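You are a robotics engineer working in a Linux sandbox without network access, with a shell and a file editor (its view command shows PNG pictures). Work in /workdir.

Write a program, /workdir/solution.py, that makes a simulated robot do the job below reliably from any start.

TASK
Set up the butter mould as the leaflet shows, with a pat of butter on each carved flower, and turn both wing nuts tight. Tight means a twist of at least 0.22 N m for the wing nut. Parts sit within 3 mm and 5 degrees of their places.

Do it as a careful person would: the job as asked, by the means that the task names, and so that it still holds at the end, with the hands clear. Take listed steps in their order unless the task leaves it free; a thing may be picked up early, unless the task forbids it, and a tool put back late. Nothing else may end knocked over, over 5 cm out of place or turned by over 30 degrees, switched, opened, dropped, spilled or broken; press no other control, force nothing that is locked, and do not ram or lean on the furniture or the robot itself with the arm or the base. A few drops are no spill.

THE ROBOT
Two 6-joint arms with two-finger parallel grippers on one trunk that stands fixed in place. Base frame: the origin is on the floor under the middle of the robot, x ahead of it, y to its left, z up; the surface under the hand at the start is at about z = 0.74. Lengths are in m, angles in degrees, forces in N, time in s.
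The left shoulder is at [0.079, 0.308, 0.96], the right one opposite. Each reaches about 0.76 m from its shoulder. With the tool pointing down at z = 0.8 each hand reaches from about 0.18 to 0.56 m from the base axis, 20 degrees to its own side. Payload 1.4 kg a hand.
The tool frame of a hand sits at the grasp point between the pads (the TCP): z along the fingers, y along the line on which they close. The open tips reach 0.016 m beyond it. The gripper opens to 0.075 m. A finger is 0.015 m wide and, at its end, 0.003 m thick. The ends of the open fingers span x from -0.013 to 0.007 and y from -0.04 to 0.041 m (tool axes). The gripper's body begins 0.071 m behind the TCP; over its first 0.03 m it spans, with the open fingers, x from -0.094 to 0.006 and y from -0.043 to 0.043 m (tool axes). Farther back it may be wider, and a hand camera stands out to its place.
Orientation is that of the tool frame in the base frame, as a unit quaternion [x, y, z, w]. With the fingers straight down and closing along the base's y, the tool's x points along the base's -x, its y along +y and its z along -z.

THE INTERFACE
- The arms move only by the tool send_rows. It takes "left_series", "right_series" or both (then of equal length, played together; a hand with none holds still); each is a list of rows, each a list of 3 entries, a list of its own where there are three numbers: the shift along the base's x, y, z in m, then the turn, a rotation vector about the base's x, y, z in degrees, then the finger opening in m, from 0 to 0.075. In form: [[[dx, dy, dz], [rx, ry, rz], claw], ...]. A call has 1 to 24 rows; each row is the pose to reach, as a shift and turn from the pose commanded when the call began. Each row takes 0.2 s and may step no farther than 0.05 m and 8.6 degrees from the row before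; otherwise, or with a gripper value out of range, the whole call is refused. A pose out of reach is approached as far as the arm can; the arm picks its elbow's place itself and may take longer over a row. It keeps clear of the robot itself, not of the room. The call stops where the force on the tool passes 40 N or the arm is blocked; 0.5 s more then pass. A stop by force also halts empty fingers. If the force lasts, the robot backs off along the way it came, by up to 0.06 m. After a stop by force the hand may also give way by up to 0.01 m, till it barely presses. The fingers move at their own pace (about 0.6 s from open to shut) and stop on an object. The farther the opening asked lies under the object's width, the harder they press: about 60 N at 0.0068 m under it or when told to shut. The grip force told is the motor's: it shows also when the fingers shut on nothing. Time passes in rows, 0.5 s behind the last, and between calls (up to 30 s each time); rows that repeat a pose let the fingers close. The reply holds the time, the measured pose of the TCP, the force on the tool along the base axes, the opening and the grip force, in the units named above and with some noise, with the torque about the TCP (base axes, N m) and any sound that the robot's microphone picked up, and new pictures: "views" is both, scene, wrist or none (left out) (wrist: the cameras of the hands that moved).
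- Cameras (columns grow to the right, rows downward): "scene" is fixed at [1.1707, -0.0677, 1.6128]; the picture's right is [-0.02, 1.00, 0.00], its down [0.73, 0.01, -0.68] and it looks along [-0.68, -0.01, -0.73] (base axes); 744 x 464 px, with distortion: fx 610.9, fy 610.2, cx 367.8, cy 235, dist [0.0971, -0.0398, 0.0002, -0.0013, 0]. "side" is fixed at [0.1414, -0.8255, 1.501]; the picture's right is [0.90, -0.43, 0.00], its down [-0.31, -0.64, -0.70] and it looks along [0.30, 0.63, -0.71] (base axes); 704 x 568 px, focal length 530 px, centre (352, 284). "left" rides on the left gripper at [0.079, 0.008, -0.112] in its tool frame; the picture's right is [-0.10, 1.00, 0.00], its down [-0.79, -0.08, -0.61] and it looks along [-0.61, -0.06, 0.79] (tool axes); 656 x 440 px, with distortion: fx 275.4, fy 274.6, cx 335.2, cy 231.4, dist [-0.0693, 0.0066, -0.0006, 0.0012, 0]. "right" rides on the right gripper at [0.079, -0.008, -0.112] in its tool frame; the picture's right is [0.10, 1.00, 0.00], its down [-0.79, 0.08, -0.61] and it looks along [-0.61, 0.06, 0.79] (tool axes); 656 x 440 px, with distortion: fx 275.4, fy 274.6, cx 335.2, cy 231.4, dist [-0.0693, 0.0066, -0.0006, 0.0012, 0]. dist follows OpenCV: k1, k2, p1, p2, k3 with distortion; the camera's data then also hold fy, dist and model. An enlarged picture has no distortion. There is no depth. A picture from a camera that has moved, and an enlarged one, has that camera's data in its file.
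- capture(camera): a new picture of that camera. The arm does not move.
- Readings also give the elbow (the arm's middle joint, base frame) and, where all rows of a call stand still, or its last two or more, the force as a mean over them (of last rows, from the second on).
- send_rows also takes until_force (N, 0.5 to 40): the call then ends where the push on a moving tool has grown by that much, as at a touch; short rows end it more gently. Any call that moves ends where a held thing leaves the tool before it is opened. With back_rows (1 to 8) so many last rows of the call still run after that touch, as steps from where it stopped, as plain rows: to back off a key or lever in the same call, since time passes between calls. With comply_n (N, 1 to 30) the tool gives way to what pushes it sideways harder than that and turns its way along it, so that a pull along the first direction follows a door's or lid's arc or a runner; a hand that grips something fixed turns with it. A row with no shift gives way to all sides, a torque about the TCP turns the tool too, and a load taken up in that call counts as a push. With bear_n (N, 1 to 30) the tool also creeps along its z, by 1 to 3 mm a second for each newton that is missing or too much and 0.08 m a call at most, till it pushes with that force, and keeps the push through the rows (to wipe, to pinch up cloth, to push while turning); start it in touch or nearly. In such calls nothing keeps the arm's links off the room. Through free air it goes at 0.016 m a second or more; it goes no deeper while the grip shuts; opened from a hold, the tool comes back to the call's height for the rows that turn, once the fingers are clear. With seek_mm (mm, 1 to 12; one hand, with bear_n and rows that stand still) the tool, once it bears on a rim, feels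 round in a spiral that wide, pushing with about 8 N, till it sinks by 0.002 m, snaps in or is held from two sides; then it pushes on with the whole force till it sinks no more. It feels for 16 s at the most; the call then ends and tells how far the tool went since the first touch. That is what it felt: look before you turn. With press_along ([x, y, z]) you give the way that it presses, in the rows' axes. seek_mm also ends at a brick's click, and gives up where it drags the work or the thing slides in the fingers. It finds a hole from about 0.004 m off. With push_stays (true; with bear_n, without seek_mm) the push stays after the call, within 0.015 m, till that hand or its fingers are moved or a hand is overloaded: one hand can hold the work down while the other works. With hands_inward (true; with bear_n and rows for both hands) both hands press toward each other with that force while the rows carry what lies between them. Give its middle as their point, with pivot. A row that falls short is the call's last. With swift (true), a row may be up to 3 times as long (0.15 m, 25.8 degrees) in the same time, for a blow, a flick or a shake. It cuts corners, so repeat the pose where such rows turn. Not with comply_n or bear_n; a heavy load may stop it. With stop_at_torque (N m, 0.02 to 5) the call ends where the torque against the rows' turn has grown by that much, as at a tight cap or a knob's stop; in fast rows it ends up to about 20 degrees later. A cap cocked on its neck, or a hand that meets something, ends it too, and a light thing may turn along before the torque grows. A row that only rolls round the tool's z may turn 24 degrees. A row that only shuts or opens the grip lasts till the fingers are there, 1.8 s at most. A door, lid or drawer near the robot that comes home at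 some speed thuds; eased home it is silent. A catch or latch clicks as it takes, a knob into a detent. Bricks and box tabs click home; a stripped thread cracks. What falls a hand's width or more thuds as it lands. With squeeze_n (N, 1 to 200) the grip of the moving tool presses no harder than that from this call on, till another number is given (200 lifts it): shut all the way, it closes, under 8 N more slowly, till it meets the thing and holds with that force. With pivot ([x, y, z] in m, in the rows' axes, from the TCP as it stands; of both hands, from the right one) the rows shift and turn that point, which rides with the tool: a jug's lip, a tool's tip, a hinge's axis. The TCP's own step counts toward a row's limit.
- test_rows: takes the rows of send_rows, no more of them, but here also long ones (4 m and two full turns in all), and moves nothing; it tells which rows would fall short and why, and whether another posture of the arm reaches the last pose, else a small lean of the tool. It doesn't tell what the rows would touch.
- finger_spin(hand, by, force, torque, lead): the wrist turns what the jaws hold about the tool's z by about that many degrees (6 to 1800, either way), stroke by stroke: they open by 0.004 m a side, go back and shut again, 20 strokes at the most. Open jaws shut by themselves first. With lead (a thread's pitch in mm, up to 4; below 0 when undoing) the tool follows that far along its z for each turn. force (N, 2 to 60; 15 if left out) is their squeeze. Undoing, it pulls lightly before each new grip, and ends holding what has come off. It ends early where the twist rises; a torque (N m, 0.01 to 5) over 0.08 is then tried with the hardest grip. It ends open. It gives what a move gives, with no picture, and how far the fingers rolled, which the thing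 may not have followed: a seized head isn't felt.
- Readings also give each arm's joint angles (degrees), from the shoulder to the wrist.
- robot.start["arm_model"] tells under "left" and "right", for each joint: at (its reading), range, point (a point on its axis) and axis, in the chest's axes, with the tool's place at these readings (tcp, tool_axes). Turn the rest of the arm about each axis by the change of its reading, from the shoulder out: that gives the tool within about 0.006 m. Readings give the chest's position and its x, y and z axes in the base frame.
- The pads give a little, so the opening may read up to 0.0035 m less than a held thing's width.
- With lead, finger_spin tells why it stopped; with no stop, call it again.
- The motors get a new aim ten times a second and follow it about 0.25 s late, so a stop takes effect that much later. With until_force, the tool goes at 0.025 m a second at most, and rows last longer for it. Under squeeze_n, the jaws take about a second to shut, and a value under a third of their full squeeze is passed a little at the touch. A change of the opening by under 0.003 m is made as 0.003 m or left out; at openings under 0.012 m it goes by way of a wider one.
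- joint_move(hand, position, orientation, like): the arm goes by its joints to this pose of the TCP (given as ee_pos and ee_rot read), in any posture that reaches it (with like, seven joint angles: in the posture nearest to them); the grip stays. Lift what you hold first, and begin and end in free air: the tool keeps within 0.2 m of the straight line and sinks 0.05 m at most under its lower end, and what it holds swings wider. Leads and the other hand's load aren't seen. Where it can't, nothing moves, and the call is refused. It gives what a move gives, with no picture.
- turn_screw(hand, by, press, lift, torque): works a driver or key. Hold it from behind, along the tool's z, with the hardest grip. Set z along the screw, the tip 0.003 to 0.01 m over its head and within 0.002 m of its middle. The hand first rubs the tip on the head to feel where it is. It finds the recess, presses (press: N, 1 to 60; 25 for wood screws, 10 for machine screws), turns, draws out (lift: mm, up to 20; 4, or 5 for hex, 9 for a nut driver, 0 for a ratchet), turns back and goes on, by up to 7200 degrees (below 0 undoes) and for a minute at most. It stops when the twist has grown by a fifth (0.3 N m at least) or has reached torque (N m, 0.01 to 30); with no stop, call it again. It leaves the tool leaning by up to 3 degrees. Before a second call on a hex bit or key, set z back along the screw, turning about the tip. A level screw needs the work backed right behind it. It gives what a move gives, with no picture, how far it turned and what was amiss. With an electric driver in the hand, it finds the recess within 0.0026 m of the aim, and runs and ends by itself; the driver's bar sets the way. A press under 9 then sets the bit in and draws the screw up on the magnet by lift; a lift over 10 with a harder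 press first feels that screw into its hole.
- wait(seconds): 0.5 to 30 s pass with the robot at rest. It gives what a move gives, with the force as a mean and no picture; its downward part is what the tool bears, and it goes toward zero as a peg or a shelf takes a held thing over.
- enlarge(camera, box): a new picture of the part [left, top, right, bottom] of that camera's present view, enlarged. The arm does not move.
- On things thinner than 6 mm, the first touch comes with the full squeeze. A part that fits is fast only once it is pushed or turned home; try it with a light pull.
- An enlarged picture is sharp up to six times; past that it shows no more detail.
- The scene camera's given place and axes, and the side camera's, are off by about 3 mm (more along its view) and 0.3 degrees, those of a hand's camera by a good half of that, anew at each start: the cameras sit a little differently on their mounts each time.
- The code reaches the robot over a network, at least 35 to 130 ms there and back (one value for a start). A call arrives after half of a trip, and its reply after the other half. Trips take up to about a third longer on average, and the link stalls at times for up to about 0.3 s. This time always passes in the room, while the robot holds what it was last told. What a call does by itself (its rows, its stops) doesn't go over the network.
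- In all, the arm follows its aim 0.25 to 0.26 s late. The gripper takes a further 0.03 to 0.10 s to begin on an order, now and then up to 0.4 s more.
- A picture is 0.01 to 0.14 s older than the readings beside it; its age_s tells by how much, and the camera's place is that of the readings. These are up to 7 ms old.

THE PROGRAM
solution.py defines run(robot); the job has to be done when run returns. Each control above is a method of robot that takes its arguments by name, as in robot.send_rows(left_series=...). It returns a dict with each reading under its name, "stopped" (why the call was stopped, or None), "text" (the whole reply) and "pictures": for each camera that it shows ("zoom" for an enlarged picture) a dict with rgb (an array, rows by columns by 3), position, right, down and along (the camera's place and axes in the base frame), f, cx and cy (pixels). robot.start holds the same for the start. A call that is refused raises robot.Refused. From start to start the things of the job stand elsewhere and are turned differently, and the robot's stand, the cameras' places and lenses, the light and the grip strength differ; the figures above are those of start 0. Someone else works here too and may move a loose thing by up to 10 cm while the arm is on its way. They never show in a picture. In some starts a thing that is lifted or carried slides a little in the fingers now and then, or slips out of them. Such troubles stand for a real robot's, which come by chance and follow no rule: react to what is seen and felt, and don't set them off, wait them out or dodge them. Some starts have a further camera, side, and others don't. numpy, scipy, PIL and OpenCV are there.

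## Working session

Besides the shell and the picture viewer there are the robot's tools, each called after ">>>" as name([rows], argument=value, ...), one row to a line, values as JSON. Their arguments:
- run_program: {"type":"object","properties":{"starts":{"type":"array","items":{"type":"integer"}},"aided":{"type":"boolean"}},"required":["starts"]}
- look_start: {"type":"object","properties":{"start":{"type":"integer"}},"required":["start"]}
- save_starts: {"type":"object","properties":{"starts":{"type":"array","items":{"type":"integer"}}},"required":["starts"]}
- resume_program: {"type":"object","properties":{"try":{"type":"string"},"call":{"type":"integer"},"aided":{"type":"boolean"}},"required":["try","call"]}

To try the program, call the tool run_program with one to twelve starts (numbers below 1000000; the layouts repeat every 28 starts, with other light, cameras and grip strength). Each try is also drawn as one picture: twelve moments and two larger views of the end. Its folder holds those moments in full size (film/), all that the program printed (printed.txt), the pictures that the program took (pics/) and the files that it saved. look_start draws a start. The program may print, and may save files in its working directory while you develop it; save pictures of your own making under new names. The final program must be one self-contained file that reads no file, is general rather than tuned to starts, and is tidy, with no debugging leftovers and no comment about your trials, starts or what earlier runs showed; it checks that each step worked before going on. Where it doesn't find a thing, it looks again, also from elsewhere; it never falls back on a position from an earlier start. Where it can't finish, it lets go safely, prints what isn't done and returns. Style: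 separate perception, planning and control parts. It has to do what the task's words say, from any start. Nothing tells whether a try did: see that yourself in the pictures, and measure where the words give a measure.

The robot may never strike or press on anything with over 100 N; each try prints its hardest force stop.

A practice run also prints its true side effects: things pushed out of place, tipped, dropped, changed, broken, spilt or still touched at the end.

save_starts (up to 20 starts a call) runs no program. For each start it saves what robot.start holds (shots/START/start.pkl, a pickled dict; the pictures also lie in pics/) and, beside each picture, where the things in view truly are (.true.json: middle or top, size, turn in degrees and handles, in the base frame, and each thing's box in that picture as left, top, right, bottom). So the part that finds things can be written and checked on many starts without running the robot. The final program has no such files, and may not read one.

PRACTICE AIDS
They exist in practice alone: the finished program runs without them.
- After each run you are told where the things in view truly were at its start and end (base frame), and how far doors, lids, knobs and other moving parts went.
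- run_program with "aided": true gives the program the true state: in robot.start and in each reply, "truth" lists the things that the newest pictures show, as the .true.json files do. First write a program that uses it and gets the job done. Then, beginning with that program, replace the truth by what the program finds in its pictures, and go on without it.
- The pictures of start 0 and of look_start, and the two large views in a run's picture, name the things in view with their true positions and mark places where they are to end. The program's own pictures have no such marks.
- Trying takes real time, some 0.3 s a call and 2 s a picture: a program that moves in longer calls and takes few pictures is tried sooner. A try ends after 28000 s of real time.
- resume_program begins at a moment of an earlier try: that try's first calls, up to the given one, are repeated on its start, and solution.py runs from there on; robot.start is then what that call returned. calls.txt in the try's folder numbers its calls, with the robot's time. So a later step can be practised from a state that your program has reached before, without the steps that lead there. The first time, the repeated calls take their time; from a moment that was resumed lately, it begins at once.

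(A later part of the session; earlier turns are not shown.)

```bash
cd /workdir; cat src/job.py src/kin.py src/harness.py
```

```text
from skills import *

# ---------------------------------------------------------------- the job

MOST_STEPS, MOST_TROUBLES = 110, 30


class Job:
    """Follows the leaflet, planning each piece of work afresh from what the model holds."""

    def __init__(self, worker):
        self.worker, self.world, self.planner = worker, worker.world, worker.planner
        self.steps, self.move = leaflet_steps(), None
        self.site, self.base_moves, self.prepared, self.corridors = None, 0, set(), {}

    @property
    def base(self):
        return self.worker.base

    def seats_for(self, kind):
        return [seat for step in self.steps for seat in step if seat.kind == kind and not seat.thing]

    def route(self, thing, seats, where, **options):
        """The way of a part to one of these seats, with the base at `where`. A nut goes to the stud on its own side."""
        hands = list(self.world.hands.values())
        if thing.kind == "wing nut":
            seats = sorted(seats, key=lambda seat: (where @ seat.pose)[1, 3])
            nuts = sorted((t for t in self.world.of_kind("wing nut") if not t.base), key=lambda t: t.pose[1, 3])
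            seats = [seats[min(nuts.index(thing), len(seats) - 1)]]
            hands = [self.world.hands["left" if (where @ seats[0].pose)[1, 3] > where[1, 3] else "right"]]
        goals = [(seat, local) for seat in seats for local in seat.poses()]
        move = self.planner.route(thing, [where @ raised(local, seat.drop) for seat, local in goals], hands, **options)
        if move and move.goal is not None:
            move.goal = goals[move.goal]
        return move

    def route_in_turn(self, thing, where, aside=False):
        """The way of a part to its seat, with all built in by then that the leaflet has before it."""
        order = [step[0].kind for step in self.steps]
        left = [t for t in self.world.things if t is not thing and t is not self.base
                and (t.kind not in order or order.index(t.kind) >= order.index(thing.kind))]
        later = Relief(self.planner.floor, left + [Body(self.base.shape if thing.kind == order[0] else MOULD, where)])
        return self.route(thing, self.seats_for(thing.kind), where, aside=aside, later=later)

    def keep_clear(self, where):
        self.planner.reserved = [footprint(self.base.shape, where, 0.03)] + [
            corridor for thing, corridor in self.corridors.items() if not thing.base]

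    def unblock(self, thing, seats):
        """The move that takes another part out of the way of the hand that is to fetch this one, or None."""
        others = sorted((t for t in self.planner.loose() if t is not thing), key=lambda t: norm(t.centre - thing.centre))
        for other in others[:4]:
            move = self.route(thing, seats, self.base.pose, without=other)
            if move:
                self.corridors[thing] = apply(stance(thing) @ move.tool, CLOUD.hull * 1.2)
                self.keep_clear(self.base.pose)
                return self.route_in_turn(other, self.base.pose, aside=True)
        return None

    def carry(self, move):
        self.move = move
        self.worker.note("move", move)
        self.worker.pick(self.worker.call_on(move.hand), move)
        self.worker.deliver(move)

    def prepare(self):
        """Clears the site, brings the base there, and moves the parts that could not be fetched once the mould stands.
        Returns whether there was something to do."""
        if self.site is None:
            self.site = self.planner.site(self.base)
        sited = norm(pose_gap(self.base.pose, self.site)[0]) < 0.02 and abs(
            wrap(yaw_of(self.base.pose) - yaw_of(self.site), math.pi)) < 10 * DEG or self.base_moves >= 3
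        where = self.base.pose if sited else self.site
        self.keep_clear(where)
        in_way = [] if sited else self.planner.lying_on(self.base, where)
        for thing in in_way + [t for t in self.planner.loose() if t not in self.prepared]:
            move = self.route_in_turn(thing, where, aside=thing in in_way)
            if move and move.goal:
                self.prepared.add(thing)
            elif move:
                self.carry(move)
                return True
        if not sited:
            self.base_moves, self.prepared = self.base_moves + 1, set()
            self.worker.move_base(self.site)
        return not sited

    def build(self, step):
        """Brings a part of this step nearer to its seat, or screws it down."""
        started = [seat for seat in step if seat.thing and not seat.done]
        if started:
            return self.worker.screw_down(started[0])
        seat = next(seat for seat in step if not seat.done)
        seats = self.seats_for(seat.kind) if seat.kind == "wing nut" else [seat]
        self.keep_clear(self.base.pose)
        parts = [t for t in self.world.of_kind(seat.kind) if not t.base]
        if seat.kind != "wing nut" and any(self.worker.settle_in(t, seat) for t in parts):
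            return None
        moves = [self.route(t, seats, self.base.pose) for t in parts]
        if not any(moves):
            moves = [self.unblock(t, seats) for t in parts]
        if not any(moves):
            raise Stuck("there is no way to fetch a " + seat.kind)
        self.carry(min(filter(None, moves), key=lambda move: move.cost))

    def advance(self):
        """Does the next piece of work. Returns False when there is none left."""
        step = next((step for step in self.steps if not all(seat.done for seat in step)), None)
        lost = [t for t in self.world.things if t.lost or t.strikes > 2]
        if step is None:
            return False
        if self.base is None:
            self.worker.survey()
        elif lost:
            lost[0].lost = True
            self.worker.find_again(lost[0])
        elif self.move and self.move.thing.holder:
            if self.move.tries > 1:
                self.move = self.planner.aside(self.move.hand)
            self.worker.deliver(self.move)
        elif any(seat.thing for seat in self.steps[0]) or not self.prepare():
            self.build(step)
        return True

    def recover(self):
        """Takes note of what has left the fingers, and gets the hands clear."""
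        for hand, arm in self.worker.arms.items():
            if hand.has_lost_load():
                thing = hand.load
                self.world.put(thing, at_rest(thing.pose), spread(30, 30))
                thing.lost = True
        for arm in self.worker.arms.values():
            self.worker.withdraw(arm)

    def work(self):
        troubles, shaken = 0, False
        for _ in range(MOST_STEPS):
            try:
                if shaken:
                    self.recover()
                shaken = False
                if not self.advance():
                    return
            except (Trouble, self.worker.link.Refused) as trouble:
                print("Trouble:", trouble)
                troubles, shaken = troubles + 1, True
                if troubles > MOST_TROUBLES:
                    break
        raise Stuck("too many tries have failed")

    def finish(self):
        """Puts down what a hand still holds, takes the hands away, and tells what is left."""
        for _ in range(3):
            try:
                self.recover()
                for hand in self.world.hands.values():
                    if hand.load:
                        self.worker.deliver(self.planner.aside(hand))
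                for arm in self.worker.arms.values():
                    self.worker.park(arm)
                break
            except (Trouble, self.worker.link.Refused) as trouble:
                print("Trouble:", trouble)
        left = [seat.kind for step in self.steps for seat in step if not seat.done]
        print("Not done: " + ", ".join(left) if left else "The mould is set up and both wing nuts are tight.")


def run(robot):
    world = World(robot.start)
    job = Job(Worker(robot, world, Planner(world)))
    try:
        job.work()
    except Stuck as reason:
        print("Giving up:", reason)
    finally:
        job.finish()
from geom import *


class Kinematics:
    """Closed-form model of one arm. Joints: swing, shoulder, elbow, pitch, side, roll (radians)."""

    def __init__(self, model, chest):
        keep = [0, 1, 3, 4, 5, 6]
        point = np.array(model["point"])[keep] + chest
        axis = unit(np.array(model["axis"])[keep])
        at = np.array(model["at"])[keep] * DEG
        tool = pose(Rotation.from_matrix(np.array(model["tool_axes"]).T).as_matrix(), model["tcp"] + chest)
        along = tool[:3, 2]
        wrist = point[5] + along * ((point[4] - point[5]) @ along)
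        self.foot = np.array([point[0][0], point[0][1], point[1][2]])
        self.offset = norm((point[1] - point[0])[:2])
        self.upper = norm(point[2] - point[1])
        self.fore = norm(point[3] - point[2])
        self.neck = norm(wrist - point[3])
        self.wrist = apply(inv(tool), wrist) * [1, 0, 1]
        q = self.solve(tool)[0]
        natural = self.frames(q)[1]
        self.sign = np.sign((natural * axis).sum(1))
        self.zero = q - self.sign * at
        ends = np.array(model["range"])[keep] * DEG * self.sign[:, None] + self.zero[:, None]
        self.low, self.high = ends.min(1), ends.max(1)

    def solve(self, tool):
        """Joint angles for tool poses (..., 4, 4), and how far short of full stretch the arm is."""
        x, z = tool[..., :3, 0], tool[..., :3, 2]
        w = tool[..., :3, :3] @ self.wrist + tool[..., :3, 3] - self.foot
        swing = np.arctan2(w[..., 1], w[..., 0])
        c, s = np.cos(swing), np.sin(swing)
        z_out, z_side = c * z[..., 0] + s * z[..., 1], c * z[..., 1] - s * z[..., 0]
        x_out, x_side = c * x[..., 0] + s * x[..., 1], c * x[..., 1] - s * x[..., 0]
        aim = np.arctan2(z_out, z[..., 2]) % (2 * np.pi)
        side = np.arcsin(np.clip(z_side, -1, 1))
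        ca, sa = np.cos(aim), np.sin(aim)
        roll = np.arctan2(x_side * np.cos(side) - (x_out * sa + x[..., 2] * ca) * np.sin(side),
                          x_out * ca - x[..., 2] * sa)
        out = np.hypot(w[..., 0], w[..., 1]) - self.offset - self.neck * sa
        high = w[..., 2] - self.neck * ca
        span = np.hypot(out, high)
        elbow = np.arccos(np.clip((span ** 2 - self.upper ** 2 - self.fore ** 2) / (2 * self.upper * self.fore), -1, 1))
        shoulder = np.arctan2(out, high) - np.arctan2(self.fore * np.sin(elbow), self.upper + self.fore * np.cos(elbow))
        q = np.stack([swing, shoulder, elbow, aim - shoulder - elbow, side, roll], -1)
        return q, self.upper + self.fore - span

    def frames(self, q):
        """Points on the joints' axes, the axes, and the tool's pose."""
        rot = rot_z(q[0])
        points, axes = [self.foot], [UP]
        p = self.foot + rot[:, 0] * self.offset
        for angle, length in zip(q[1:4], (self.upper, self.fore, self.neck)):
            points.append(p)
            axes.append(rot[:, 1])
            rot = rot @ rot_y(angle)
            p = p + rot[:, 2] * length
        axes.append(-rot[:, 0])
        rot = rot @ rot_x(-q[4])
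        axes.append(rot[:, 2])
        rot = rot @ rot_z(q[5])
        return np.array(points + [p, p]), np.array(axes), pose(rot, p - rot @ self.wrist)

    def jacobian(self, q):
        points, axes, tool = self.frames(q)
        return np.vstack([np.cross(axes, tool[:3, 3] - points).T, axes.T])

    def from_reading(self, angles):
        return np.array(angles)[[0, 1, 3, 4, 5, 6]] * DEG * self.sign + self.zero
import os
os.environ.setdefault("OPENBLAS_NUM_THREADS","1")
import pickle, time, os, json, sys
from job import *
import world as W
np.set_printoptions(precision=1,suppress=True,linewidth=170)
SH={{'base':'mould base','slate':'butter slate'}.get(k,k):v for k,v in SHAPES.items()}
def truth_pose(t):
    n=t['name']; c=np.array(t['centre'],float); R=rot_z(t['yaw']*DEG)
    if n=='wing nut' and t['tilt']>45:
        R=R@rot_x(math.pi/2); return pose(R,c-R[:,2]*.0115)
    c[2]=t['foot_top_z'][0]; return pose(R,c)
class Link:
    def __init__(s,robot,n=0): s.robot=robot; s.n=n; s.start=robot.start; s.clock=0; s.Refused=robot.Refused; s.truth={}
    def __getattr__(s,k):
        if k.startswith('__') or k=='robot': raise AttributeError(k)
        f=getattr(s.robot,k)
        def call(**kw):
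            s.n+=1; r=f(**kw); s.clock=r.get('clock') or s.clock
            if r.get('truth'): s.truth=r['truth']
            if REC: os.makedirs('rec',exist_ok=True); pickle.dump((k,kw,r),open('rec/%03d.pkl'%s.n,'wb'))
            if r['stopped']: print('  [%d] STOP'%s.n,r['stopped'])
            for line in r['text'].split('\n'):
                if not line.startswith(('clock','left_','right_','chest','taken','left joints','right joints','truth')) and k!='enlarge': print('  [%d] >'%s.n,line[:300])
            return r
        return call
    def __getstate__(s): return {k:v for k,v in s.__dict__.items() if k not in('robot','Refused','start')}
def draw(view,bodies,hands=(),scale=2,crop=None,scene=None,spacing=3):
    im=cv2.resize(view.rgb,None,fx=scale,fy=scale,interpolation=cv2.INTER_CUBIC)
    for b in bodies:
        e=visible_edges(view,b,scene or bodies,hands,spacing)
        for p,r in zip(e['pixel'],e['rim']):
            cv2.circle(im,tuple(np.round(((p+.5)*scale-.5)*16).astype(int).tolist()),9,(255,0,255) if r else (0,255,0),-1,cv2.LINE_AA,4)
    if crop: im=im[int(crop[1]*scale):int(crop[3]*scale),int(crop[0]*scale):int(crop[2]*scale)]
    return im
def zoom_box(view,pts,pad=8):
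    px=view.project(pts)[0]; lo=np.maximum(px.min(0)-pad,0); hi=np.minimum(px.max(0)+pad,[view.width,view.height])
    return [int(lo[0]),int(lo[1]),int(hi[0]),int(hi[1])] if (hi-lo).min()>8 else None
def add_truth(w,things,cov=spread((1,1,.2),(.2,.2,1))):
    for t in things:
        if t['name'] in SH and t['name']!='leaflet': w.add(Thing(SH[t['name']],truth_pose(t)),cov)
    if not w.of_kind('board stand'):
        c=sorted(w.of_kind('cross board'),key=lambda t:t.pose[1,3])[-1]
        w.add(Thing(SH['board stand'],c.pose@pose(rot_z(-math.pi/2),[0,0,-.008])),cov)
    if not w.of_kind('slate'):
        a,b=w.of_kind('butter pat'); w.add(Thing(SH['butter slate'],pose(a.pose[:3,:3]@rot_z(math.pi/2),(a.pose[:3,3]+b.pose[:3,3])/2-UP*.008)),spread((3,3,.2),(.2,.2,2)))
    fl=Floor(); u=np.zeros(Floor.SIZE,np.uint8)
    lo=min(apply(t.pose,t.shape.corners)[:,0].min() for t in w.things); hi=max(apply(t.pose,t.shape.corners)[:,1].max() for t in w.things)
    Floor.paint(u,[(x,y) for x in(lo-.02,.7) for y in(-.55,hi)],1); fl.usable=u>0
    return fl

def f1(v,k=1): return '['+' '.join('%.1f'%x for x in np.asarray(v)/k)+']'
def lean_of(T): return math.degrees(math.asin(np.clip(-T[2,0],-1,1)))
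class DevWorker(Worker):
    def note(s,what,*a):
        n='[%d %.0fs]'%(s.link.n,s.link.clock)
        if what=='look':
            arm,things=a; bad=[t for t in s.world.things if t.seen[1]>10 and t.seen[0]<.6]
            if bad or VERB or any(t.seen[0]<.8 for t in things): print(n,'look',arm.name[0],' '.join('%s %.2f/%d'%(t.kind[:5],*t.seen) for t in things),'| bad:',[t.kind[:5] for t in s.world.things if t.seen[1]>10 and t.seen[0]<.6])
            im=draw(arm.view,[t for t in s.world.things if t.seen[1]],[b for h in s.world.hands.values() for b in h.bodies()],scene=s.world.things)
            os.makedirs('ov',exist_ok=True); cv2.imwrite('ov/%03d.jpg'%s.link.n,im[...,::-1],[1,85])
        elif what=='glance':
            view,things=a
            if VERB or any(t.seen[0]<.8 for t in things): print(n,'glance',' '.join('%s %.2f/%d'%(t.kind[:5],*t.seen) for t in things),'| bad:',[t.kind[:5] for t in s.world.things if t.seen[1]>10 and t.seen[0]<.6])
            im=draw(view,[t for t in s.world.things if t.seen[1]],[b for h in s.world.hands.values() for b in h.bodies()],scene=s.world.things,spacing=5)
            os.makedirs('ov',exist_ok=True); cv2.imwrite('ov/%03d.jpg'%s.link.n,im[...,::-1],[1,85])
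        elif what=='spot':
            arm,t,x=a; print(n,'spot',t.kind,'was',f1(t.pose[:3,3],MM),x and ('q %.2f share %.2f'%(x.quality,x.share),f1(x.pose[:3,3],MM),round(yaw_of(x.pose)/DEG),round(math.acos(x.pose[2,2])/DEG)),[(u['centre'],u['yaw'],u['tilt']) for u in s.link.truth if u['name'] in SH and SH[u['name']].name==t.kind])
            os.makedirs('ov',exist_ok=True); cv2.imwrite('ov/%03d.jpg'%s.link.n,draw(arm.view,[Body(t.shape,x.pose)] if x else [])[...,::-1],[1,85])
        elif what=='grasp': d,r=pose_gap(a[1],a[0].hand.tool); print(n,'grasp miss',f1(d,MM),f1(r,DEG))
        elif what in('align','down','placed'):
            m=inv(a[1])@a[0].pose; print(n,what,f1(m[:3,3],MM),f1(log_rot(m[:3,:3]),DEG),*(('entry %.0f cmd %.0f F'%(a[2]/MM,a[3]/MM),f1(a[4]),'off',f1(a[5]/[MM,MM,DEG]),s.brief(a[0])) if what=='down' else ()))
            if what=='placed': s.show_truth(a[0])
        elif what=='move': m=a[0]; print(n,'=== move',m.thing.kind,m.hand.name,'cost %.1f lean %.0f w %.0f'%(m.cost,lean_of(m.place@m.tool),m.width/MM),f1(m.thing.pose[:3,3],MM),'->',f1(m.place[:3,3],MM),bool(m.goal),'rough'*int(m.rough))
        elif what=='stroke':
            t=min((t for t in s.link.truth if t['name']=='wing nut'),key=lambda t:norm(t['centre']-a[0].centre),default=None)
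            print(n,'stroke h%.1f w%.1f'%(a[2],a[3]),a[4],a[5],'yaw %.0f %.2f'%(yaw_of(a[0].pose)/DEG,a[0].seen[0]),t and (t['yaw'],round(t['foot_top_z'][0]/MM-740)))
        elif what=='base': print(n,'base',f1(a[0][:3,3],MM),'%.1f'%(yaw_of(a[0])/DEG),'site',f1(a[1][:3,3],MM),'%.1f'%(yaw_of(a[1])/DEG),a[2])
        else: print(n,what,*[round(x,2) if isinstance(x,float) else x for x in a])
    def brief(s,thing):
        tr=[t for t in s.link.truth if t['name'] in SH and SH[t['name']].name==thing.kind]
        if not tr: return ''
        t=min(tr,key=lambda t:norm(np.array(t['centre'])-thing.centre)); return 'T z%.0f t%s'%(t['foot_top_z'][0]/MM-740,t['tilt'])
    def show_truth(s,thing):
        tr=[t for t in s.link.truth if t['name'] in SH and SH[t['name']].name==thing.kind]
        if tr:
            t=min(tr,key=lambda t:norm(np.array(t['centre'])-thing.centre)); print('    truth',t['centre'],t['yaw'],t['tilt'],t['foot_top_z'],'est',f1(thing.centre,MM),'%.1f'%(yaw_of(thing.pose)/DEG))
def save(job):
    for a in job.worker.arms.values(): a.view=None
    if job.worker.base: job.worker.finder.pictures=[]; job.worker.finder.sightings=[]; job.worker.finder.found={}
    os.makedirs('ck',exist_ok=True); pickle.dump(job,open('ck/%03d.pkl'%job.worker.link.n,'wb')); print('CK',job.worker.link.n,'%.0fs real %.0fs cpu'%(time.time()-T0,time.process_time()))
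def load(path,robot=None):
    job=pickle.load(open(path,'rb')); l=job.worker.link
    if robot: l.robot=robot; l.start=robot.start; l.Refused=robot.Refused
    for t in job.world.things: t.shape=SHAPES[t.kind]
    return job
T0=time.time()
VERB=False
REC=True

class DevJob(Job):
    def advance(s):
        try: return super().advance()
        except Trouble as e: print('[%d] TROUBLE'%s.worker.link.n,e); raise
        finally: save(s)
def drive(job):
    """Runs the job with the log in log.txt, and prints a short summary."""
    import contextlib, traceback
    with open('log.txt','w',buffering=1) as f, contextlib.redirect_stdout(f):
        try: job.work()
        except Stuck as e: print('STUCK',e)
        except Exception: print('CRASH',traceback.format_exc())
        job.finish()
    L=open('log.txt').read().split('\n')
    print('calls',job.worker.link.n,'troubles',sum('TROUBLE' in l for l in L),[l for l in L if l.startswith(('STUCK','CRASH'))],L[-2][:150])
def dev_run(robot):
    link=Link(robot); w=World(robot.start); pickle.dump(robot.start,open('start.pkl','wb'))
    drive(DevJob(DevWorker(link,w,Planner(w))))
```

```bash
cd /workdir; cat src/world.py
```

```text
from scipy.linalg import block_diag
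from vision import *
from kin import *

TABLE = 0.74


def nudged(m, twist):
    """The pose m shifted and turned in its own axes."""
    return m @ pose(exp_rot(twist[3:]), twist[:3])


def carried(rot, lever):
    """Takes a shift and turn given in the axes rot to base axes, about a point that lies `lever` further on."""
    return np.block([[rot, np.cross(rot.T, lever).T], [np.zeros((3, 3)), rot]])


def locate_by_fingers(view, opening):
    """The pose of a hand's camera in the tool frame, from the outline of the fingers, and its covariance."""
    fingers = hand_bodies(np.eye(4), opening)[1:]
    mover = Mover(view, view.pose[:3, 3])
    prior = spread(1.6, 0.15)
    search([view], fingers, mover, prior, tries=600)
    left = fit([view], fingers, [mover], prior, blurs=(2.0, 1.2, 0.8), spacing=2.0)
    axes = np.kron(np.eye(2), view.pose[:3, :3])
    return view.pose, axes.T @ left @ axes + spread(0.2, 0.02)


class FixedCamera:
    """The scene or side camera, with the correction to its given pose."""

    def __init__(self, name, picture):
        self.name, self.view = name, View(picture)
        self.pose = self.view.pose
        self.prior = spread((3, 3, 6), 0.35)

    def box_round(self, points, least=130):
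        """The part of the picture to enlarge for these points, or None if they are out of view."""
        self.view.pose = self.pose
        pixels, size = self.view.project(points)[0], np.array([self.view.width, self.view.height])
        if not self.view.inside(pixels).any():
            return None
        half = size / size[0] * min(max(((np.ptp(pixels, axis=0) + 16) / size * size[0]).max(), least), size[0]) / 2
        middle = np.clip((pixels.min(0) + pixels.max(0)) / 2, half, size - half)
        return [int(v) for v in (*(middle - half), *(middle + half))]

    def correct(self, step):
        self.pose = nudged(self.pose, step)


class Hand:
    """Where a hand truly is: its readings, and what the pictures have shown to be wrong with them."""

    OFFSET, JOINTS, TOOL, SLACK, MOUNT = slice(0, 6), slice(0, 22), slice(22, 28), slice(28, 34), slice(34, 40)
    USUAL = np.array([0, 35, 70, 60, 0, 0]) * DEG
    PLAY = np.array([0.2, 0.12, 0.15, 0.25, 0.35, 0.35]) * DEG

    def __init__(self, name, start):
        self.name = name
        model = start["arm_model"][name]
        self.kin = Kinematics(model, np.array(start["chest position"]))
        self.error, self.load, self.load_width = np.zeros(40), None, 0.0
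        self.take_reading(start)
        view = View(start["pictures"][name])
        view.pose = inv(self.kin.frames(self.kin.from_reading(model["at"]))[2]) @ view.pose
        self.given_mount, mount_cov = locate_by_fingers(view, self.width)
        sigmas = np.array([1, 2.5, 2.5, 3, 3, 3] + [0.1, 0.15, 0.5, 1] + [1.2] * 6 + [0.7] * 6) * DEG
        self.prior = block_diag(np.diag(sigmas ** 2), spread(1.5, 0.3), self.slack_cov(), mount_cov)

    def take_reading(self, reply):
        self.reading = pose(Rotation.from_quat(reply[self.name + "_ee_rot"]).as_matrix(), reply[self.name + "_ee_pos"])
        self.joints = self.kin.from_reading(reply[self.name + "_joint angles"])
        self.width = reply[self.name + "_width"]
        self.force = np.array(reply[self.name + "_force"])
        self.torque = np.array(reply[self.name + "_ft_torque"])

    def has_lost_load(self):
        return self.load is not None and self.width < self.load_width - 4 * MM

    def weight_torques(self, q):
        points, axes, tool = self.kin.frames(q)
        masses = [(1.3, (points[1] + points[2]) / 2), (1.0, (points[2] + points[3]) / 2), (0.85, points[4]),
                  (0.65, apply(tool, [-0.04, 0, -0.1]))]
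        moments = [sum(m * (c - points[j]) for m, c in masses[j - 1:]) for j in range(1, 5)]
        return (np.cross(moments, -9.81 * UP) * axes[1:5]).sum(1)

    def joint_terms(self, q):
        """What a joint's error is made of: an offset, sag under weight, and a trend over its range."""
        sag = np.eye(6)[:, 1:5] * self.weight_torques(q)
        return np.hstack([np.eye(6), sag, np.diag(q - self.USUAL), np.diag((q - self.USUAL) ** 2 / 2)])

    def joint_error(self, q):
        return self.joint_terms(q) @ self.error[self.JOINTS]

    def true_tool(self, q):
        return nudged(self.kin.frames(q + self.joint_error(q))[2], self.error[self.TOOL] + self.error[self.SLACK])

    def joints_for(self, tool):
        """The joint readings at which the tool truly has this pose."""
        true = self.kin.solve(tool @ inv(nudged(np.eye(4), self.error[self.TOOL] + self.error[self.SLACK])))[0]
        return true - self.joint_error(true - self.joint_error(true - self.error[self.OFFSET]))

    @property
    def tool(self):
        return self.true_tool(self.joints) @ inv(self.kin.frames(self.joints)[2]) @ self.reading

    @property
    def mount(self):
        return nudged(self.given_mount, self.error[self.MOUNT])

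    @property
    def pose(self):
        """The pose of the hand's camera."""
        return self.tool @ self.mount

    def slack_cov(self):
        rows = np.kron(np.eye(2), self.reading[:3, :3].T) @ self.kin.jacobian(self.joints) * self.PLAY
        return rows @ rows.T + spread(0.6, 0.1)

    def tool_rows(self, point):
        """How the tool shifts at this point and turns, for each term of the error."""
        tool, rows = self.tool, np.zeros((6, len(self.error)))
        lever = point - tool[:3, 3]
        jacobian = carried(np.eye(3), lever) @ self.kin.jacobian(self.joints + self.joint_error(self.joints))
        rows[:, self.JOINTS] = jacobian @ self.joint_terms(self.joints)
        rows[:, self.TOOL] = rows[:, self.SLACK] = carried(tool[:3, :3], lever)
        return rows

    def correct(self, step):
        self.error = self.error + step

    def bodies(self):
        return hand_bodies(self.tool, self.width)


class Thing(Body):
    """A part on the table, in the mould (`base` is set) or in a hand (`holder` is set, `grip` is its pose there)."""

    def __init__(self, shape, where):
        super().__init__(shape, where)
        self.kind = shape.name
        self.holder = self.grip = self.base = None
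        self.seen, self.failed_grasps, self.strikes = (0.0, 0.0), [], 0
        self.lost, self.handled, self.guesses = False, False, []

    def fits(self, least=0.62):
        """Whether the last picture agreed with the pose, or showed too little of the thing to tell."""
        return self.seen[0] > least or self.seen[1] < 10

    @property
    def centre(self):
        return apply(self.pose, UP * self.shape.size[2] / 2)

    def correct(self, step):
        if self.holder:
            self.grip = moved(self.grip, step[:3], step[3:])
        else:
            self.pose = moved(self.pose, step[:3], step[3:])


class World:
    """A Kalman filter over the cameras' and the arms' errors and the poses of the things."""

    def __init__(self, start):
        self.hands = {name: Hand(name, start) for name in ("left", "right")}
        self.cameras = {name: FixedCamera(name, p) for name, p in start["pictures"].items() if name not in self.hands}
        self.things, self.slots, self.cov = [], {}, np.zeros((0, 0))
        for item in (*self.hands.values(), *self.cameras.values()):
            self.reset(item, item.prior)

    def reset(self, item, cov):
        """Forgets what the filter knew of the item and gives it this covariance."""
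        if item not in self.slots:
            self.slots[item] = np.arange(len(self.cov), len(self.cov) + len(cov))
            self.cov = block_diag(self.cov, cov)
        at = self.slots[item]
        self.cov[at], self.cov[:, at] = 0, 0
        self.cov[np.ix_(at, at)] = cov

    def add(self, thing, cov):
        self.things.append(thing)
        self.reset(thing, cov)
        return thing

    @property
    def known(self):
        return [t for t in self.things if not t.lost]

    def of_kind(self, kind):
        return [t for t in self.things if t.kind == kind]

    def state(self):
        return self.cov.copy(), [(item, {k: v.copy() for k, v in vars(item).items() if k in ("pose", "grip", "error")
                                         and v is not None}) for item in self.slots]

    def restore(self, state):
        self.cov = state[0].copy()
        for item, values in state[1]:
            vars(item).update({k: v.copy() for k, v in values.items()})

    def loosen(self, thing, cov):
        """The thing may have been pushed, and with it all that is built on it. A held one may have slid."""
        rows = np.zeros((len(self.cov), 6))
        for t in self.things:
            if t is thing or t.base is thing:
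                rows[self.slots[t]] = carried(np.eye(3), t.pose[:3, 3] - thing.pose[:3, 3])
        self.cov += rows @ cov @ rows.T

    def jolt(self, thing):
        """A held thing has touched something: it may have shifted between the pads, and the arm has given way."""
        self.loosen(thing, spread((0.4, 0.02, 0.4), (0.05, 3 if thing.kind == "butter pat" else 0.5, 0.05)))
        self.slacken(thing.holder, 1)
        for base in self.of_kind("base"):
            self.loosen(base, spread((0.25, 0.25, 0), (0, 0, 0.1)))

    def slacken(self, hand, times):
        slack = self.slots[hand][Hand.SLACK]
        self.cov[np.ix_(slack, slack)] += hand.slack_cov() * times

    def take_reading(self, reply):
        for hand in self.hands.values():
            before = hand.joints
            hand.take_reading(reply)
            travel = np.abs(hand.joints - before).max() / DEG
            keep, at = math.exp(-travel / 25), self.slots[hand][Hand.SLACK]
            hand.error[Hand.SLACK] *= keep
            self.cov[at] *= keep
            self.cov[:, at] *= keep
            self.cov[np.ix_(at, at)] += hand.slack_cov() * (1 - keep ** 2 + min(travel, 1) * 0.4 + 0.01)
        self.follow_hands()

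    def follow_hands(self):
        for t in self.things:
            if t.holder:
                t.pose = t.holder.tool @ t.grip

    def rows(self, item, pivot):
        """How the item (for a hand: its camera) shifts and turns about the pivot, for each term of the state."""
        rows = np.zeros((6, len(self.cov)))
        at, lever = self.slots[item], pivot - item.pose[:3, 3]
        if isinstance(item, Hand):
            rows[:, at] = item.tool_rows(pivot)
            rows[:, at[Hand.MOUNT]] = carried(item.pose[:3, :3], lever)
        elif isinstance(item, FixedCamera):
            rows[:, at] = carried(item.pose[:3, :3], lever)
        elif item.holder:
            rows[:, self.slots[item.holder]] = item.holder.tool_rows(pivot)
            rows[:, at] = carried(item.holder.tool[:3, :3], lever)
        else:
            rows[:, at] = carried(np.eye(3), lever)
        return rows

    def doubt(self, item, other):
        """Covariance of the item's pose relative to the other's, about the item's origin."""
        rows = self.rows(item, item.pose[:3, 3]) - self.rows(other, item.pose[:3, 3])
        return rows @ self.cov @ rows.T

    def take(self, thing, hand, grip, cov):
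        thing.holder, thing.grip, thing.base, thing.lost = hand, grip, None, False
        hand.load, hand.load_width = thing, hand.width
        self.reset(thing, cov)
        self.follow_hands()

    def put(self, thing, where, cov, beside=None):
        """The thing stands free at this pose, known as well as cov says, relative to `beside` if that is given."""
        if thing.holder:
            thing.holder.load = None
        thing.holder = thing.grip = None
        thing.pose, thing.shape, thing.strikes, thing.lost, thing.handled = where, SHAPES[thing.kind], 0, False, True
        self.reset(thing, cov)
        if beside:
            rows, at = self.rows(beside, where[:3, 3]), self.slots[thing]
            shared = rows @ self.cov
            self.cov[at] += shared
            self.cov[:, at] += shared.T
            self.cov[np.ix_(at, at)] += shared @ rows.T

    def relocate(self, thing, where, cov, beside):
        """The thing was found at this pose, or half a turn from it; what is built on it has gone along."""
        if thing.kind != "wing nut":
            where = min(where, where @ pose(rot_z(math.pi)), key=lambda m: norm(pose_gap(thing.pose, m)[1]))
        riders = [(t, where @ inv(thing.pose) @ t.pose) for t in self.things if t.base is thing]
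        self.put(thing, where, cov, beside)
        for t, there in riders:
            self.put(t, there, spread(0.5, 0.5), thing)

    def correct(self, step):
        for item, at in self.slots.items():
            item.correct(step[at])
        self.follow_hands()

    def sight(self, view, camera, thing, pixel):
        """Takes in that the thing's middle shows at this pixel, if that is credible. Returns whether it was."""
        view.pose, at = camera.pose, thing.centre
        rows = pull_rows(view, np.array([at, at]), np.eye(2), at) @ (self.rows(thing, at) - self.rows(camera, at))
        miss, scatter = pixel - view.project(at)[0], rows @ self.cov @ rows.T + np.eye(2) * 2.5 ** 2
        credible = miss @ np.linalg.solve(scatter, miss) < 14
        if credible:
            gain = np.linalg.solve(scatter, rows @ self.cov).T
            self.cov = self.cov - gain @ scatter @ gain.T
            self.correct(gain @ miss)
        return credible

    def observe(self, view, camera, things=None, rough=True):
        """Fits the things to a picture of this camera and updates the filter. Each thing's `seen` tells how it fits."""
        view.pose = camera.pose
        scene = self.known
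        hands = {hand: hand.bodies() for hand in self.hands.values()}
        covers = sum(hands.values(), [])
        shown = []
        for t in scene if things is None else things:
            t.seen = (0.0, 0.0)
            if len(visible_edges(view, t, scene, covers)["pixel"]) >= 10:
                shown.append(t)
        if not shown:
            return
        pivot = camera.tool[:3, 3] if isinstance(camera, Hand) else view.pose[:3, 3]
        movers = [Mover(view, pivot)] + [Mover(t, t.pose[:3, 3]) for t in shown]
        rows = np.vstack([self.rows(item, m.pivot) for item, m in zip([camera] + shown, movers)])
        prior = rows @ self.cov @ rows.T + np.kron(np.eye(len(movers)), spread(0.03, 0.01))
        if rough:
            self.find_roughly(view, camera, movers, prior, [Mover(b, pivot) for b in hands.get(camera, [])], covers)
        left = fit([view], shown, movers, prior, scene, covers)
        for t in shown:
            t.seen = support(view, t, scene, covers)
        good = [t for t in shown if t.seen[0] > 0.55]
        if len(good) < len(shown):
            left = fit([view], good, movers, prior, scene, covers, blurs=(1.3, 1.0))
        found = np.concatenate([m.state for m in movers])
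        fitted = view.pose
        for m in movers[1:]:
            m.set(np.zeros(6))
        gain = np.linalg.solve(prior, rows @ self.cov).T
        step = gain @ found
        self.cov = self.cov - gain @ (prior - left) @ gain.T
        self.cov = (self.cov + self.cov.T) / 2
        self.correct(step)
        if isinstance(camera, Hand):
            rest = inv(camera.tool) @ fitted @ inv(camera.mount)
            camera.error[Hand.SLACK] += np.concatenate([rest[:3, 3], log_rot(rest[:3, :3])])
            self.follow_hands()

    def find_roughly(self, view, camera, movers, prior, riders, covers):
        """Brings the camera, then each thing, within the fit's reach, where the filter is less sure than that."""
        def blur(i, cov):
            pts = apply(movers[i].thing.pose, movers[i].thing.shape.corners[::3])
            pts = pts[view.project(pts)[1] > 0.03]
            rows = np.vstack([pull_rows(view, pts, np.tile(a, (len(pts), 1)), movers[i].pivot) for a in np.eye(2)])
            return math.sqrt(np.median(((rows @ cov) * rows).sum(1))) if len(pts) else 0.0

        def settle(i):
            """Takes mover i as known: the others follow as far as they are bound to it."""
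            nonlocal prior
            at = np.arange(6 * i, 6 * i + 6)
            gain = np.linalg.solve(prior[np.ix_(at, at)] + np.eye(6) * 1e-10, prior[at]).T
            step = (gain @ (movers[i].state - expected[i])).reshape(-1, 6)
            prior = prior - gain @ prior[at]
            for j in waiting:
                expected[j] += step[j]
                movers[j].set(expected[j].copy())

        def own(i):
            return prior[6 * i:6 * i + 6, 6 * i:6 * i + 6]

        expected = np.zeros((len(movers), 6))
        waiting = sorted(range(1, len(movers)), key=lambda i: -norm(movers[i].thing.shape.size))
        given = prior - prior[:, :6] @ np.linalg.solve(prior[:6, :6], prior[:6])
        steady = [i for i in waiting if movers[i].thing.holder is not camera
                  and np.trace(given[6 * i:6 * i + 3, 6 * i:6 * i + 3]) < (6 * MM) ** 2]
        if steady:
            i = max(steady, key=lambda i: norm(movers[i].thing.shape.size) / norm(movers[i].pivot - view.pose[:3, 3]))
            cov = self.doubt(movers[i].thing, camera)
            if blur(i, cov) > 2.0:
                about = carried(np.eye(3), movers[0].pivot - movers[i].pivot)
                search([view], [movers[j].thing for j in steady], movers[0], 1.5 * about @ cov @ about.T, self.known, covers)
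                for m in riders:
                    m.set(movers[0].state)
            held = [j for j in waiting if j not in steady]
            waiting, rest = held, waiting
            settle(0)
            waiting = rest
        while waiting:
            i = waiting.pop(0)
            thing = movers[i].thing
            cov = own(i) if steady else self.doubt(thing, camera)
            if blur(i, cov) > 2.5:
                search([view], [thing], movers[i], cov, self.known, covers, tries=1000)
                settle(i)
```

```bash
cd /workdir; cat src/finding.py
```

```text
from world import *

LYING = pose(rot_x(math.pi / 2), UP * 9 * MM)

# Ranges of warmth, hue and brightness, all as logarithms and relative to the mat.
TONES = {"mat": ((-0.2, 0.05), (-0.1, 0.1), (-0.45, 0.25)),
         "slate": ((-0.35, 0.04), (-0.15, 0.05), (-1.3, -0.35)),
         "green": ((-0.4, 0.2), (0.35, 9), (-2.5, -0.2)),
         "brown": ((0.15, 0.62), (-0.2, -0.02), (-2, -0.1)),
         "orange": ((0.5, 1.1), (-0.12, 0.01), (-1.5, 0.2)),
         "tan": ((0.42, 0.9), (0.025, 0.12), (-1.5, 0.5)),
         "cream": ((0.22, 0.65), (0.04, 0.2), (-0.7, 0.9)),
         "yellow": ((0.28, 0.95), (0.2, 0.45), (-1, 0.9)),
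         "brass": ((0.3, 1.4), (0.13, 0.35), (-1.6, 0.7)),
         "glint": ((0.14, 0.6), (-0.05, 0.3), (0.2, 2)),
         "paper": ((0.13, 0.75), (-0.15, 0.12), (-1.2, 1.2))}
TONE_SOFTNESS = (0.07, 0.05, 0.2)
BEAM_LOW = 0.79
WORK_AREA = np.array([(0.12, -0.66), (0.95, 0.76)])


class Floor:
    """The table seen from above, in cells: where a part may be put down, and how high unknown things stand."""

    CELL, CORNER, SIZE = 2 * MM, np.array([-0.1, -0.9]), (550, 900)

    def __init__(self):
        self.usable = np.zeros(self.SIZE, bool)
        self.heights = np.full(self.SIZE, TABLE, np.float32)
        self.paint(self.heights, BEAM.corners, BEAM_LOW + BEAM.size[2])

    @classmethod
    def cells(cls, pts):
        at = np.rint((np.asarray(pts)[..., :2] - cls.CORNER) / cls.CELL).astype(int)
        return np.clip(at[..., 0], 0, cls.SIZE[0] - 1), np.clip(at[..., 1], 0, cls.SIZE[1] - 1)

    def shun(self, point):
        i, j = self.cells(point)
        self.usable[max(i - 8, 0):i + 8, max(j - 8, 0):j + 8] = False

    @classmethod
    def paint(cls, image, pts, value):
        cv2.fillConvexPoly(image, cv2.convexHull(np.column_stack(cls.cells(pts)[::-1]).astype(np.int32)), float(value))


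def disc(radius):
    return cv2.getStructuringElement(cv2.MORPH_ELLIPSE, (2 * round(radius) + 1,) * 2)


def table_grid(low, high, cell):
    return np.mgrid[low[0]:high[0]:cell, low[1]:high[1]:cell].transpose(1, 2, 0)


class Picture:
    """A view read for its colours. `covers` are the parts of the robot that may be in it."""

    def __init__(self, view, covers):
        self.view, self.covers, self.tones = view, covers, {}
        logs = np.log(view.smooth + 8) @ np.float32([[1, -0.5, 1 / 3], [0, 1, 1 / 3], [-1, -0.5, 1 / 3]])
        samples = logs[1::3, 1::3]
        self.table = view.on_level(np.mgrid[1:view.height:3, 1:view.width:3][::-1].transpose(1, 2, 0), TABLE)
        self.covered = hidden(view.pose[:3, 3], self.table, covers, 2 * MM).reshape(samples.shape[:2])
        useful = (np.abs(self.table[:, :2] - [0.5, 0]) < [0.3, 0.6]).all(1) & ~self.covered.ravel()
        samples = samples.reshape(-1, 3)[useful if useful.sum() > 200 else slice(None)]
        rank = samples @ [1, 0, -0.2] + np.abs(samples[:, 1] - np.median(samples[:, 1]))
        self.features = logs - np.median(samples[rank <= np.percentile(rank, 25)], axis=0)
        self.features[..., 1] /= np.maximum(self.features[..., 0], 0.3)
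        self.features[..., 0] += self.features[..., 2] / 4

    def likeness(self, names):
        """For each pixel, from 0 to 1, how well it matches one of these tones."""
        for name in set(names) - set(self.tones):
            low, high = np.float32(TONES[name]).T
            beyond = np.maximum(low - self.features, self.features - high) / np.float32(TONE_SOFTNESS)
            self.tones[name] = np.clip(1 - beyond.max(2), 0, 1)
        return np.max([self.tones[name] for name in names], axis=0)

    def open_pixels(self, bodies):
        """1 where neither the robot nor one of these bodies stands before the table."""
        covered = hidden(self.view.pose[:3, 3], self.table, bodies, 2 * MM).reshape(self.covered.shape) | self.covered
        return cv2.resize(1 - covered.astype(np.float32), (self.view.width, self.view.height))

    def lay_out(self, image, grid, height):
        """The image's values over each cell of the grid at this height; 0 out of view."""
        pixel, depth, flat = self.view.project(np.dstack([grid, np.full(grid.shape[:2], TABLE + height)]))
        pixel[(depth < 0.02) | (np.abs(flat) > 1.7).any(-1)] = -9
        return cv2.remap(image, pixel.astype(np.float32), None, cv2.INTER_LINEAR)


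class Sighting:
    """A pose of a thing, how well a picture agrees with it (0 to 1), and the share of its outline that is in view."""

    def __init__(self, looks, where, quality, share):
        self.looks, self.pose, self.quality, self.share = looks, where, quality, share
        self.centre = apply(where, UP * looks.shape.size[2] / 2)
        self.weight = (quality - 0.35) * share


class Looks:
    """How a thing that rests in a certain way is recognised: by its tones at some heights (mm) and by its edges."""

    def __init__(self, shape, layers, turns, rest=np.eye(4), period=math.pi, cell=3):
        self.shape, self.cell, self.yaws = shape, cell * MM, np.arange(turns) * period / turns
        self.layers = [(height * MM, tones.split()) for height, tones in layers]
        self.tones = sorted({tone for _, tones in self.layers for tone in tones})
        self.rest = shift(*-apply(rest, UP * shape.size[2] / 2)[:2], 0) @ rest

    def place(self, xy, yaw):
        return pose(rot_z(yaw), (*xy, TABLE)) @ self.rest

    @functools.cache
    def stencils(self, yaw):
        """The thing's cross-sections at the layers' heights, and a ring round them, as weights about its middle."""
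        where = self.place((0, 0), yaw)
        half = (np.ceil(np.abs(apply(where, self.shape.corners)[:, :2]).max(0) / self.cell) + 5) * self.cell
        grid, cuts = table_grid(-half, half + self.cell / 2, self.cell), []
        for height, _ in self.layers:
            pts = apply(inv(where), np.dstack([grid, np.full(grid.shape[:2], TABLE + height)]))
            cuts.append(np.float32(np.any([(pts @ planes[:, :3].T + planes[:, 3] < self.cell / 4).all(2)
                                           for planes, _ in self.shape.solids], axis=0)))
        ring = cv2.dilate(np.max(cuts, axis=0), disc(4)) - cv2.dilate(np.max(cuts, axis=0), disc(1))
        return [cut / cut.sum() / len(cuts) for cut in cuts] + [-ring / ring.sum()]

    def find(self, picture, known, area=WORK_AREA, count=3):
        """Sightings at the places where the thing's tones fill its shape and stop round it."""
        grid, free = table_grid(*area, self.cell), picture.open_pixels(known)
        laid = [picture.lay_out((picture.likeness(tones) - 0.5) * free, grid, height) for height, tones in self.layers]
        laid.append(np.min(laid, axis=0))
        scores = [sum(cv2.filter2D(layer, -1, stencil, borderType=0) for layer, stencil in zip(laid, self.stencils(yaw)))
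                  for yaw in self.yaws]
        best, turn, found = np.max(scores, axis=0), np.argmax(scores, axis=0), []
        while len(found) < count and best.max() > 0.42:
            at = np.unravel_index(np.argmax(best), best.shape)
            found.append(self.refine(picture, self.place(grid[at], self.yaws[turn[at]]), known))
            best[np.linalg.norm(grid - grid[at], axis=2) < 0.02 + self.shape.size[:2].min() / 3] = 0
        return sorted(found, key=lambda s: -s.weight)

    def refine(self, picture, where, known):
        """The sighting near this pose whose edges fit best."""
        view, body = picture.view, Body(self.shape, where)
        mover, size = Mover(body, apply(where, UP * self.shape.size[2] / 2)), norm(self.shape.size[:2]) / MM
        cov = spread((2.5 + size / 50, 2.5 + size / 50, 0.3), (0.2, 0.2, min(700 / size, 8)))
        if len(visible_edges(view, body, known, picture.covers, 3.0)["pixel"]) < 10:
            return Sighting(self, where, 0.0, 0.0)
        search([view], [body], mover, cov, known, picture.covers, tries=400)
        fit([view], [body], [mover], cov * 3, known, picture.covers, blurs=(1.6, 1.0), spacing=3.0)
        return self.judge(picture, body, known)

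    def judge(self, picture, body, known):
        """Whether there are edges on its outline, its tones within and the mat without."""
        view, eye = picture.view, picture.view.pose[:3, 3]
        e, whole = visible_edges(view, body, known, picture.covers, 3.0), edge_points(view, body, 3.0)
        pixel, normal = e["pixel"][e["rim"]], e["normal"][e["rim"]]
        if len(pixel) < 6:
            return Sighting(self, body.pose, 0.0, 0.0)
        alone = whole["rim"] & ~hidden(eye, apply(body.pose, whole["local"] + whole["lift"]), [body])
        outside = pixel + normal * 3.5
        bare = ~hidden(eye, view.on_level(outside, TABLE), [body, *known, *picture.covers])
        inner = view.colours(pixel - normal * 2.5, picture.likeness(self.tones)).mean()
        outer = (view.colours(outside, picture.likeness(["mat", "slate"]))[bare].sum() + 2) / (bare.sum() + 2)
        on_edges = support(view, body, known, picture.covers)[0]
        return Sighting(self, body.pose, on_edges * min(inner / 0.9, 1) * (0.3 + 0.7 * outer), len(pixel) / alone.sum())


WANTED = [(Looks(SHAPES["base"], [(3, "brown"), (22, "brown")], 24, cell=4), 1),
          (Looks(FULL_RACK, [(4, "green tan"), (25, "tan"), (48, "tan")], 60, period=2 * math.pi, cell=4), 1),
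          (Looks(SHAPES["leaflet"], [(1, "paper"), (70, "paper"), (150, "paper")], 48, period=2 * math.pi, cell=8), 1),
          (Looks(SHAPES["press bar"], [(2, "brown"), (12, "brown")], 45, cell=4), 1),
          (Looks(SHAPES["butter pat"], [(10, "yellow"), (34, "yellow")], 12, shift(0, 0, 8 * MM)), 2),
          (Looks(SHAPES["pressing block"], [(1, "orange"), (9, "orange")], 12), 2),
          (Looks(SHAPES["carved plate"], [(1, "cream tan"), (11, "cream tan")], 12), 2),
          (Looks(SHAPES["wing nut"], [(7.5, "brass glint"), (10.5, "brass glint")], 18, LYING, 2 * math.pi, 2.5), 2)]
UPSET = [Looks(SHAPES["butter pat"], [(2, "yellow"), (26, "yellow")], 12),
         Looks(SHAPES["wing nut"], [(4, "brass glint"), (11, "brass glint")], 12, cell=2.5),
         *(Looks(SHAPES[kind], [(low + 3, "tan"), (low + 45, "tan")], 45, shift(0, 0, low * MM))
           for kind in ("long side", "cross board") for low in (0, 8)),
         *(Looks(SHAPES["wing nut"], [(6, "brass glint"), (12, "brass glint")], 18, LYING @ pose(rot_z(roll * DEG)), 2 * math.pi, 2.5)
           for roll in (-20, 20))]


class Finder:
    """Fills the world with the things that the pictures show."""

    def __init__(self, world):
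        self.world, self.pictures, self.sightings, self.found = world, [], [], {}

    def read(self, view):
        beam = Body(BEAM, shift(0, 0, BEAM_LOW))
        return Picture(view, [beam] + [b for hand in self.world.hands.values() for b in hand.bodies()])

    def missing(self):
        return [looks for looks, count in WANTED if len(self.world.of_kind(looks.shape.name)) < count]

    def is_new(self, sighting):
        """Whether the place of the sighting is not taken by a known thing."""
        def inside(point, body):
            return (np.abs(apply(inv(body.pose), point) - UP * body.shape.size[2] / 2) < body.shape.size / 2 + 8 * MM).all()

        body = Body(sighting.looks.shape, sighting.pose)
        return not any(inside(sighting.centre, t) or inside(t.centre, body) for t in self.world.known
                       if t.kind not in ("board stand", "slate"))

    def adopt(self, sighting, shift_mm):
        thing = Thing(sighting.looks.shape, sighting.pose)
        loose = thing.kind in ("base", "butter pat")
        self.found[thing] = sighting.looks
        return self.world.add(thing, spread((shift_mm, shift_mm, 1.5 if loose else 0.2), (0.3, 0.6 if loose else 0.3, 5)))

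    def recognise(self, view, camera):
        """Finds known things in a view whose camera may be well off, and corrects the camera by them."""
        view.pose = camera.pose
        picture, pairs, found = self.read(view), [], []
        for looks in {looks for t, looks in self.found.items() if view.inside(view.project(t.centre)[0], -20)}:
            for s in looks.find(picture, []):
                twin = min(self.world.of_kind(looks.shape.name), key=lambda t: norm(t.centre - s.centre))
                if s.quality > 0.55 and s.share > 0.8:
                    pairs.append((norm(twin.centre - s.centre) - 0.1 * s.quality, twin, view.project(s.centre)[0]))
        for _, twin, pixel in sorted(pairs, key=lambda row: row[0]):
            if twin not in found and self.world.sight(view, camera, twin, pixel):
                found.append(twin)
        return found

    def take_in(self, view, camera):
        """Fits what is known to the view and adds what it shows beyond doubt."""
        known = self.recognise(view, camera)
        self.world.observe(view, camera, known if len(known) < 3 else None)
        picture = self.read(view)
        for looks in self.missing():
            for sighting in looks.find(picture, self.world.things):
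                if sighting.quality > 0.72 and sighting.share > 0.8 and looks in self.missing() and self.is_new(sighting):
                    self.world.observe(view, camera, [self.adopt(sighting, 25)], rough=False)
                elif sighting.quality > 0.35:
                    self.sightings.append(sighting)
        self.pictures.append(picture)

    def evidence(self, looks, where, known):
        """The weight of all pictures for a thing at this pose, and the pose that fits them together."""
        sightings = [looks.refine(picture, where, known) for picture in self.pictures]
        agreeing = [p for p, s in zip(self.pictures, sightings) if s.weight > 0.05]
        body = Body(looks.shape, max(sightings, key=lambda s: s.weight).pose)
        fit([p.view for p in agreeing], [body], [Mover(body, body.pose[:3, 3])], spread((5, 5, 0.3), (0.2, 0.2, 5)), known)
        return sum(max(s.weight, s.weight / 3) for s in sightings), body.pose

    def settle(self):
        """Drops the things that the pictures taken together do not bear out, and adds those that they do."""
        for thing, looks in list(self.found.items()):
            if self.evidence(looks, thing.pose, [t for t in self.world.things if t is not thing])[0] < 0.3:
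                self.world.things.remove(thing)
                del self.found[thing]
        for looks in self.missing():
            weighed = []
            for s in sorted((s for s in self.sightings if s.looks is looks and self.is_new(s)), key=lambda s: -s.weight)[:8]:
                weighed.append((*self.evidence(looks, s.pose, self.world.things), s))
            for weight, where, s in sorted(weighed, key=lambda row: -row[0]):
                if weight > 0.3 and looks in self.missing() and self.is_new(s):
                    self.adopt(Sighting(looks, where, s.quality, s.share), 4)

    def spot(self, view, thing, reach):
        """The best sighting of a lost thing within this reach of where it was, or None."""
        area = np.clip(thing.centre[:2] + np.outer([-1, 1], [1, 1]) * (reach + norm(thing.shape.size[:2]) / 2), *WORK_AREA)
        picture = self.read(view)
        ways = [looks for looks in [looks for looks, _ in WANTED] + UPSET if looks.shape.name == thing.kind]
        sightings = [s for looks in ways for s in looks.find(picture, self.world.known, area) if self.is_new(s)]
        sightings += [ways[0].refine(picture, where, self.world.known) for where in thing.guesses]
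        return max((s for s in sightings if s.share > 0.5), key=lambda s: s.quality, default=None)

    def add_holders(self):
        """Tells the boards from their stand, and puts the slate under the butter."""
        world = self.world
        for full in world.of_kind(FULL_RACK.name):
            world.things.remove(full)
            for kind, place in [("board stand", np.eye(4))] + RACK_SLOTS:
                thing = world.add(Thing(SHAPES[kind], full.pose @ place), np.zeros((6, 6)))
                world.put(thing, thing.pose, spread((1.5, 0.5, 0.2), (0.5, 0.2, 0.5), thing.pose[:3, :3]), full)
        a, b = (t.pose[:3, 3] for t in world.of_kind("butter pat"))
        if norm(a - b) < 0.1:
            where = pose(rot_z(math.atan2(*(a - b)[1::-1])), (*(a + b)[:2] / 2, TABLE))
            world.add(Thing(SHAPES["slate"], where), spread((3, 3, 0.2), (0.2, 0.2, 2)))

    def floor(self):
        """Maps the bare mat, and carves out of the rest how high it may stand."""
        floor, things = Floor(), self.world.things
        grid = table_grid(Floor.CORNER, Floor.CORNER + (np.array(Floor.SIZE) - 0.5) * Floor.CELL, Floor.CELL)
        mats = [cv2.erode(p.likeness(["mat"]) * p.open_pixels([]), None) for p in self.pictures]
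        bare = np.max([p.lay_out(mat, grid, 0) for p, mat in zip(self.pictures, mats)], axis=0) > 0.6
        other = sum(p.lay_out((1 - p.likeness(["mat", "slate"])) * p.open_pixels(things), grid, 0) for p in self.pictures)
        known = np.zeros(Floor.SIZE, np.uint8)
        for t in things:
            Floor.paint(known, apply(t.pose, t.shape.corners), 1)
        known = cv2.dilate(known, disc(5))
        count, labels = cv2.connectedComponents(cv2.morphologyEx(np.uint8(bare), cv2.MORPH_OPEN, disc(3)))
        mat = np.uint8(np.isin(labels, labels[(cv2.dilate(known, disc(3)) > 0) & (labels > 0)]))
        table = np.zeros(Floor.SIZE, np.uint8)
        Floor.paint(table, grid[mat > 0], 1)
        standing = cv2.morphologyEx(np.uint8(~bare & (other > 1.5)) & table & (1 - known), cv2.MORPH_OPEN, disc(4)) > 0
        floor.usable = (cv2.morphologyEx(mat | known, cv2.MORPH_CLOSE, disc(8)) & table > 0) & ~standing
        for height in np.arange(0.01, 0.3, 0.015):
            floor.heights[standing] = np.maximum(floor.heights[standing], TABLE + height)
            cells = grid[standing]
            cells = np.resize(cells, (len(cells) // 500 + 1, 500, 2))
            clear = np.max([p.lay_out(mat, cells, height) for p, mat in zip(self.pictures, mats)], axis=0) > 0.6
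            standing[standing] = ~clear.ravel()[:standing.sum()]
        return floor
```

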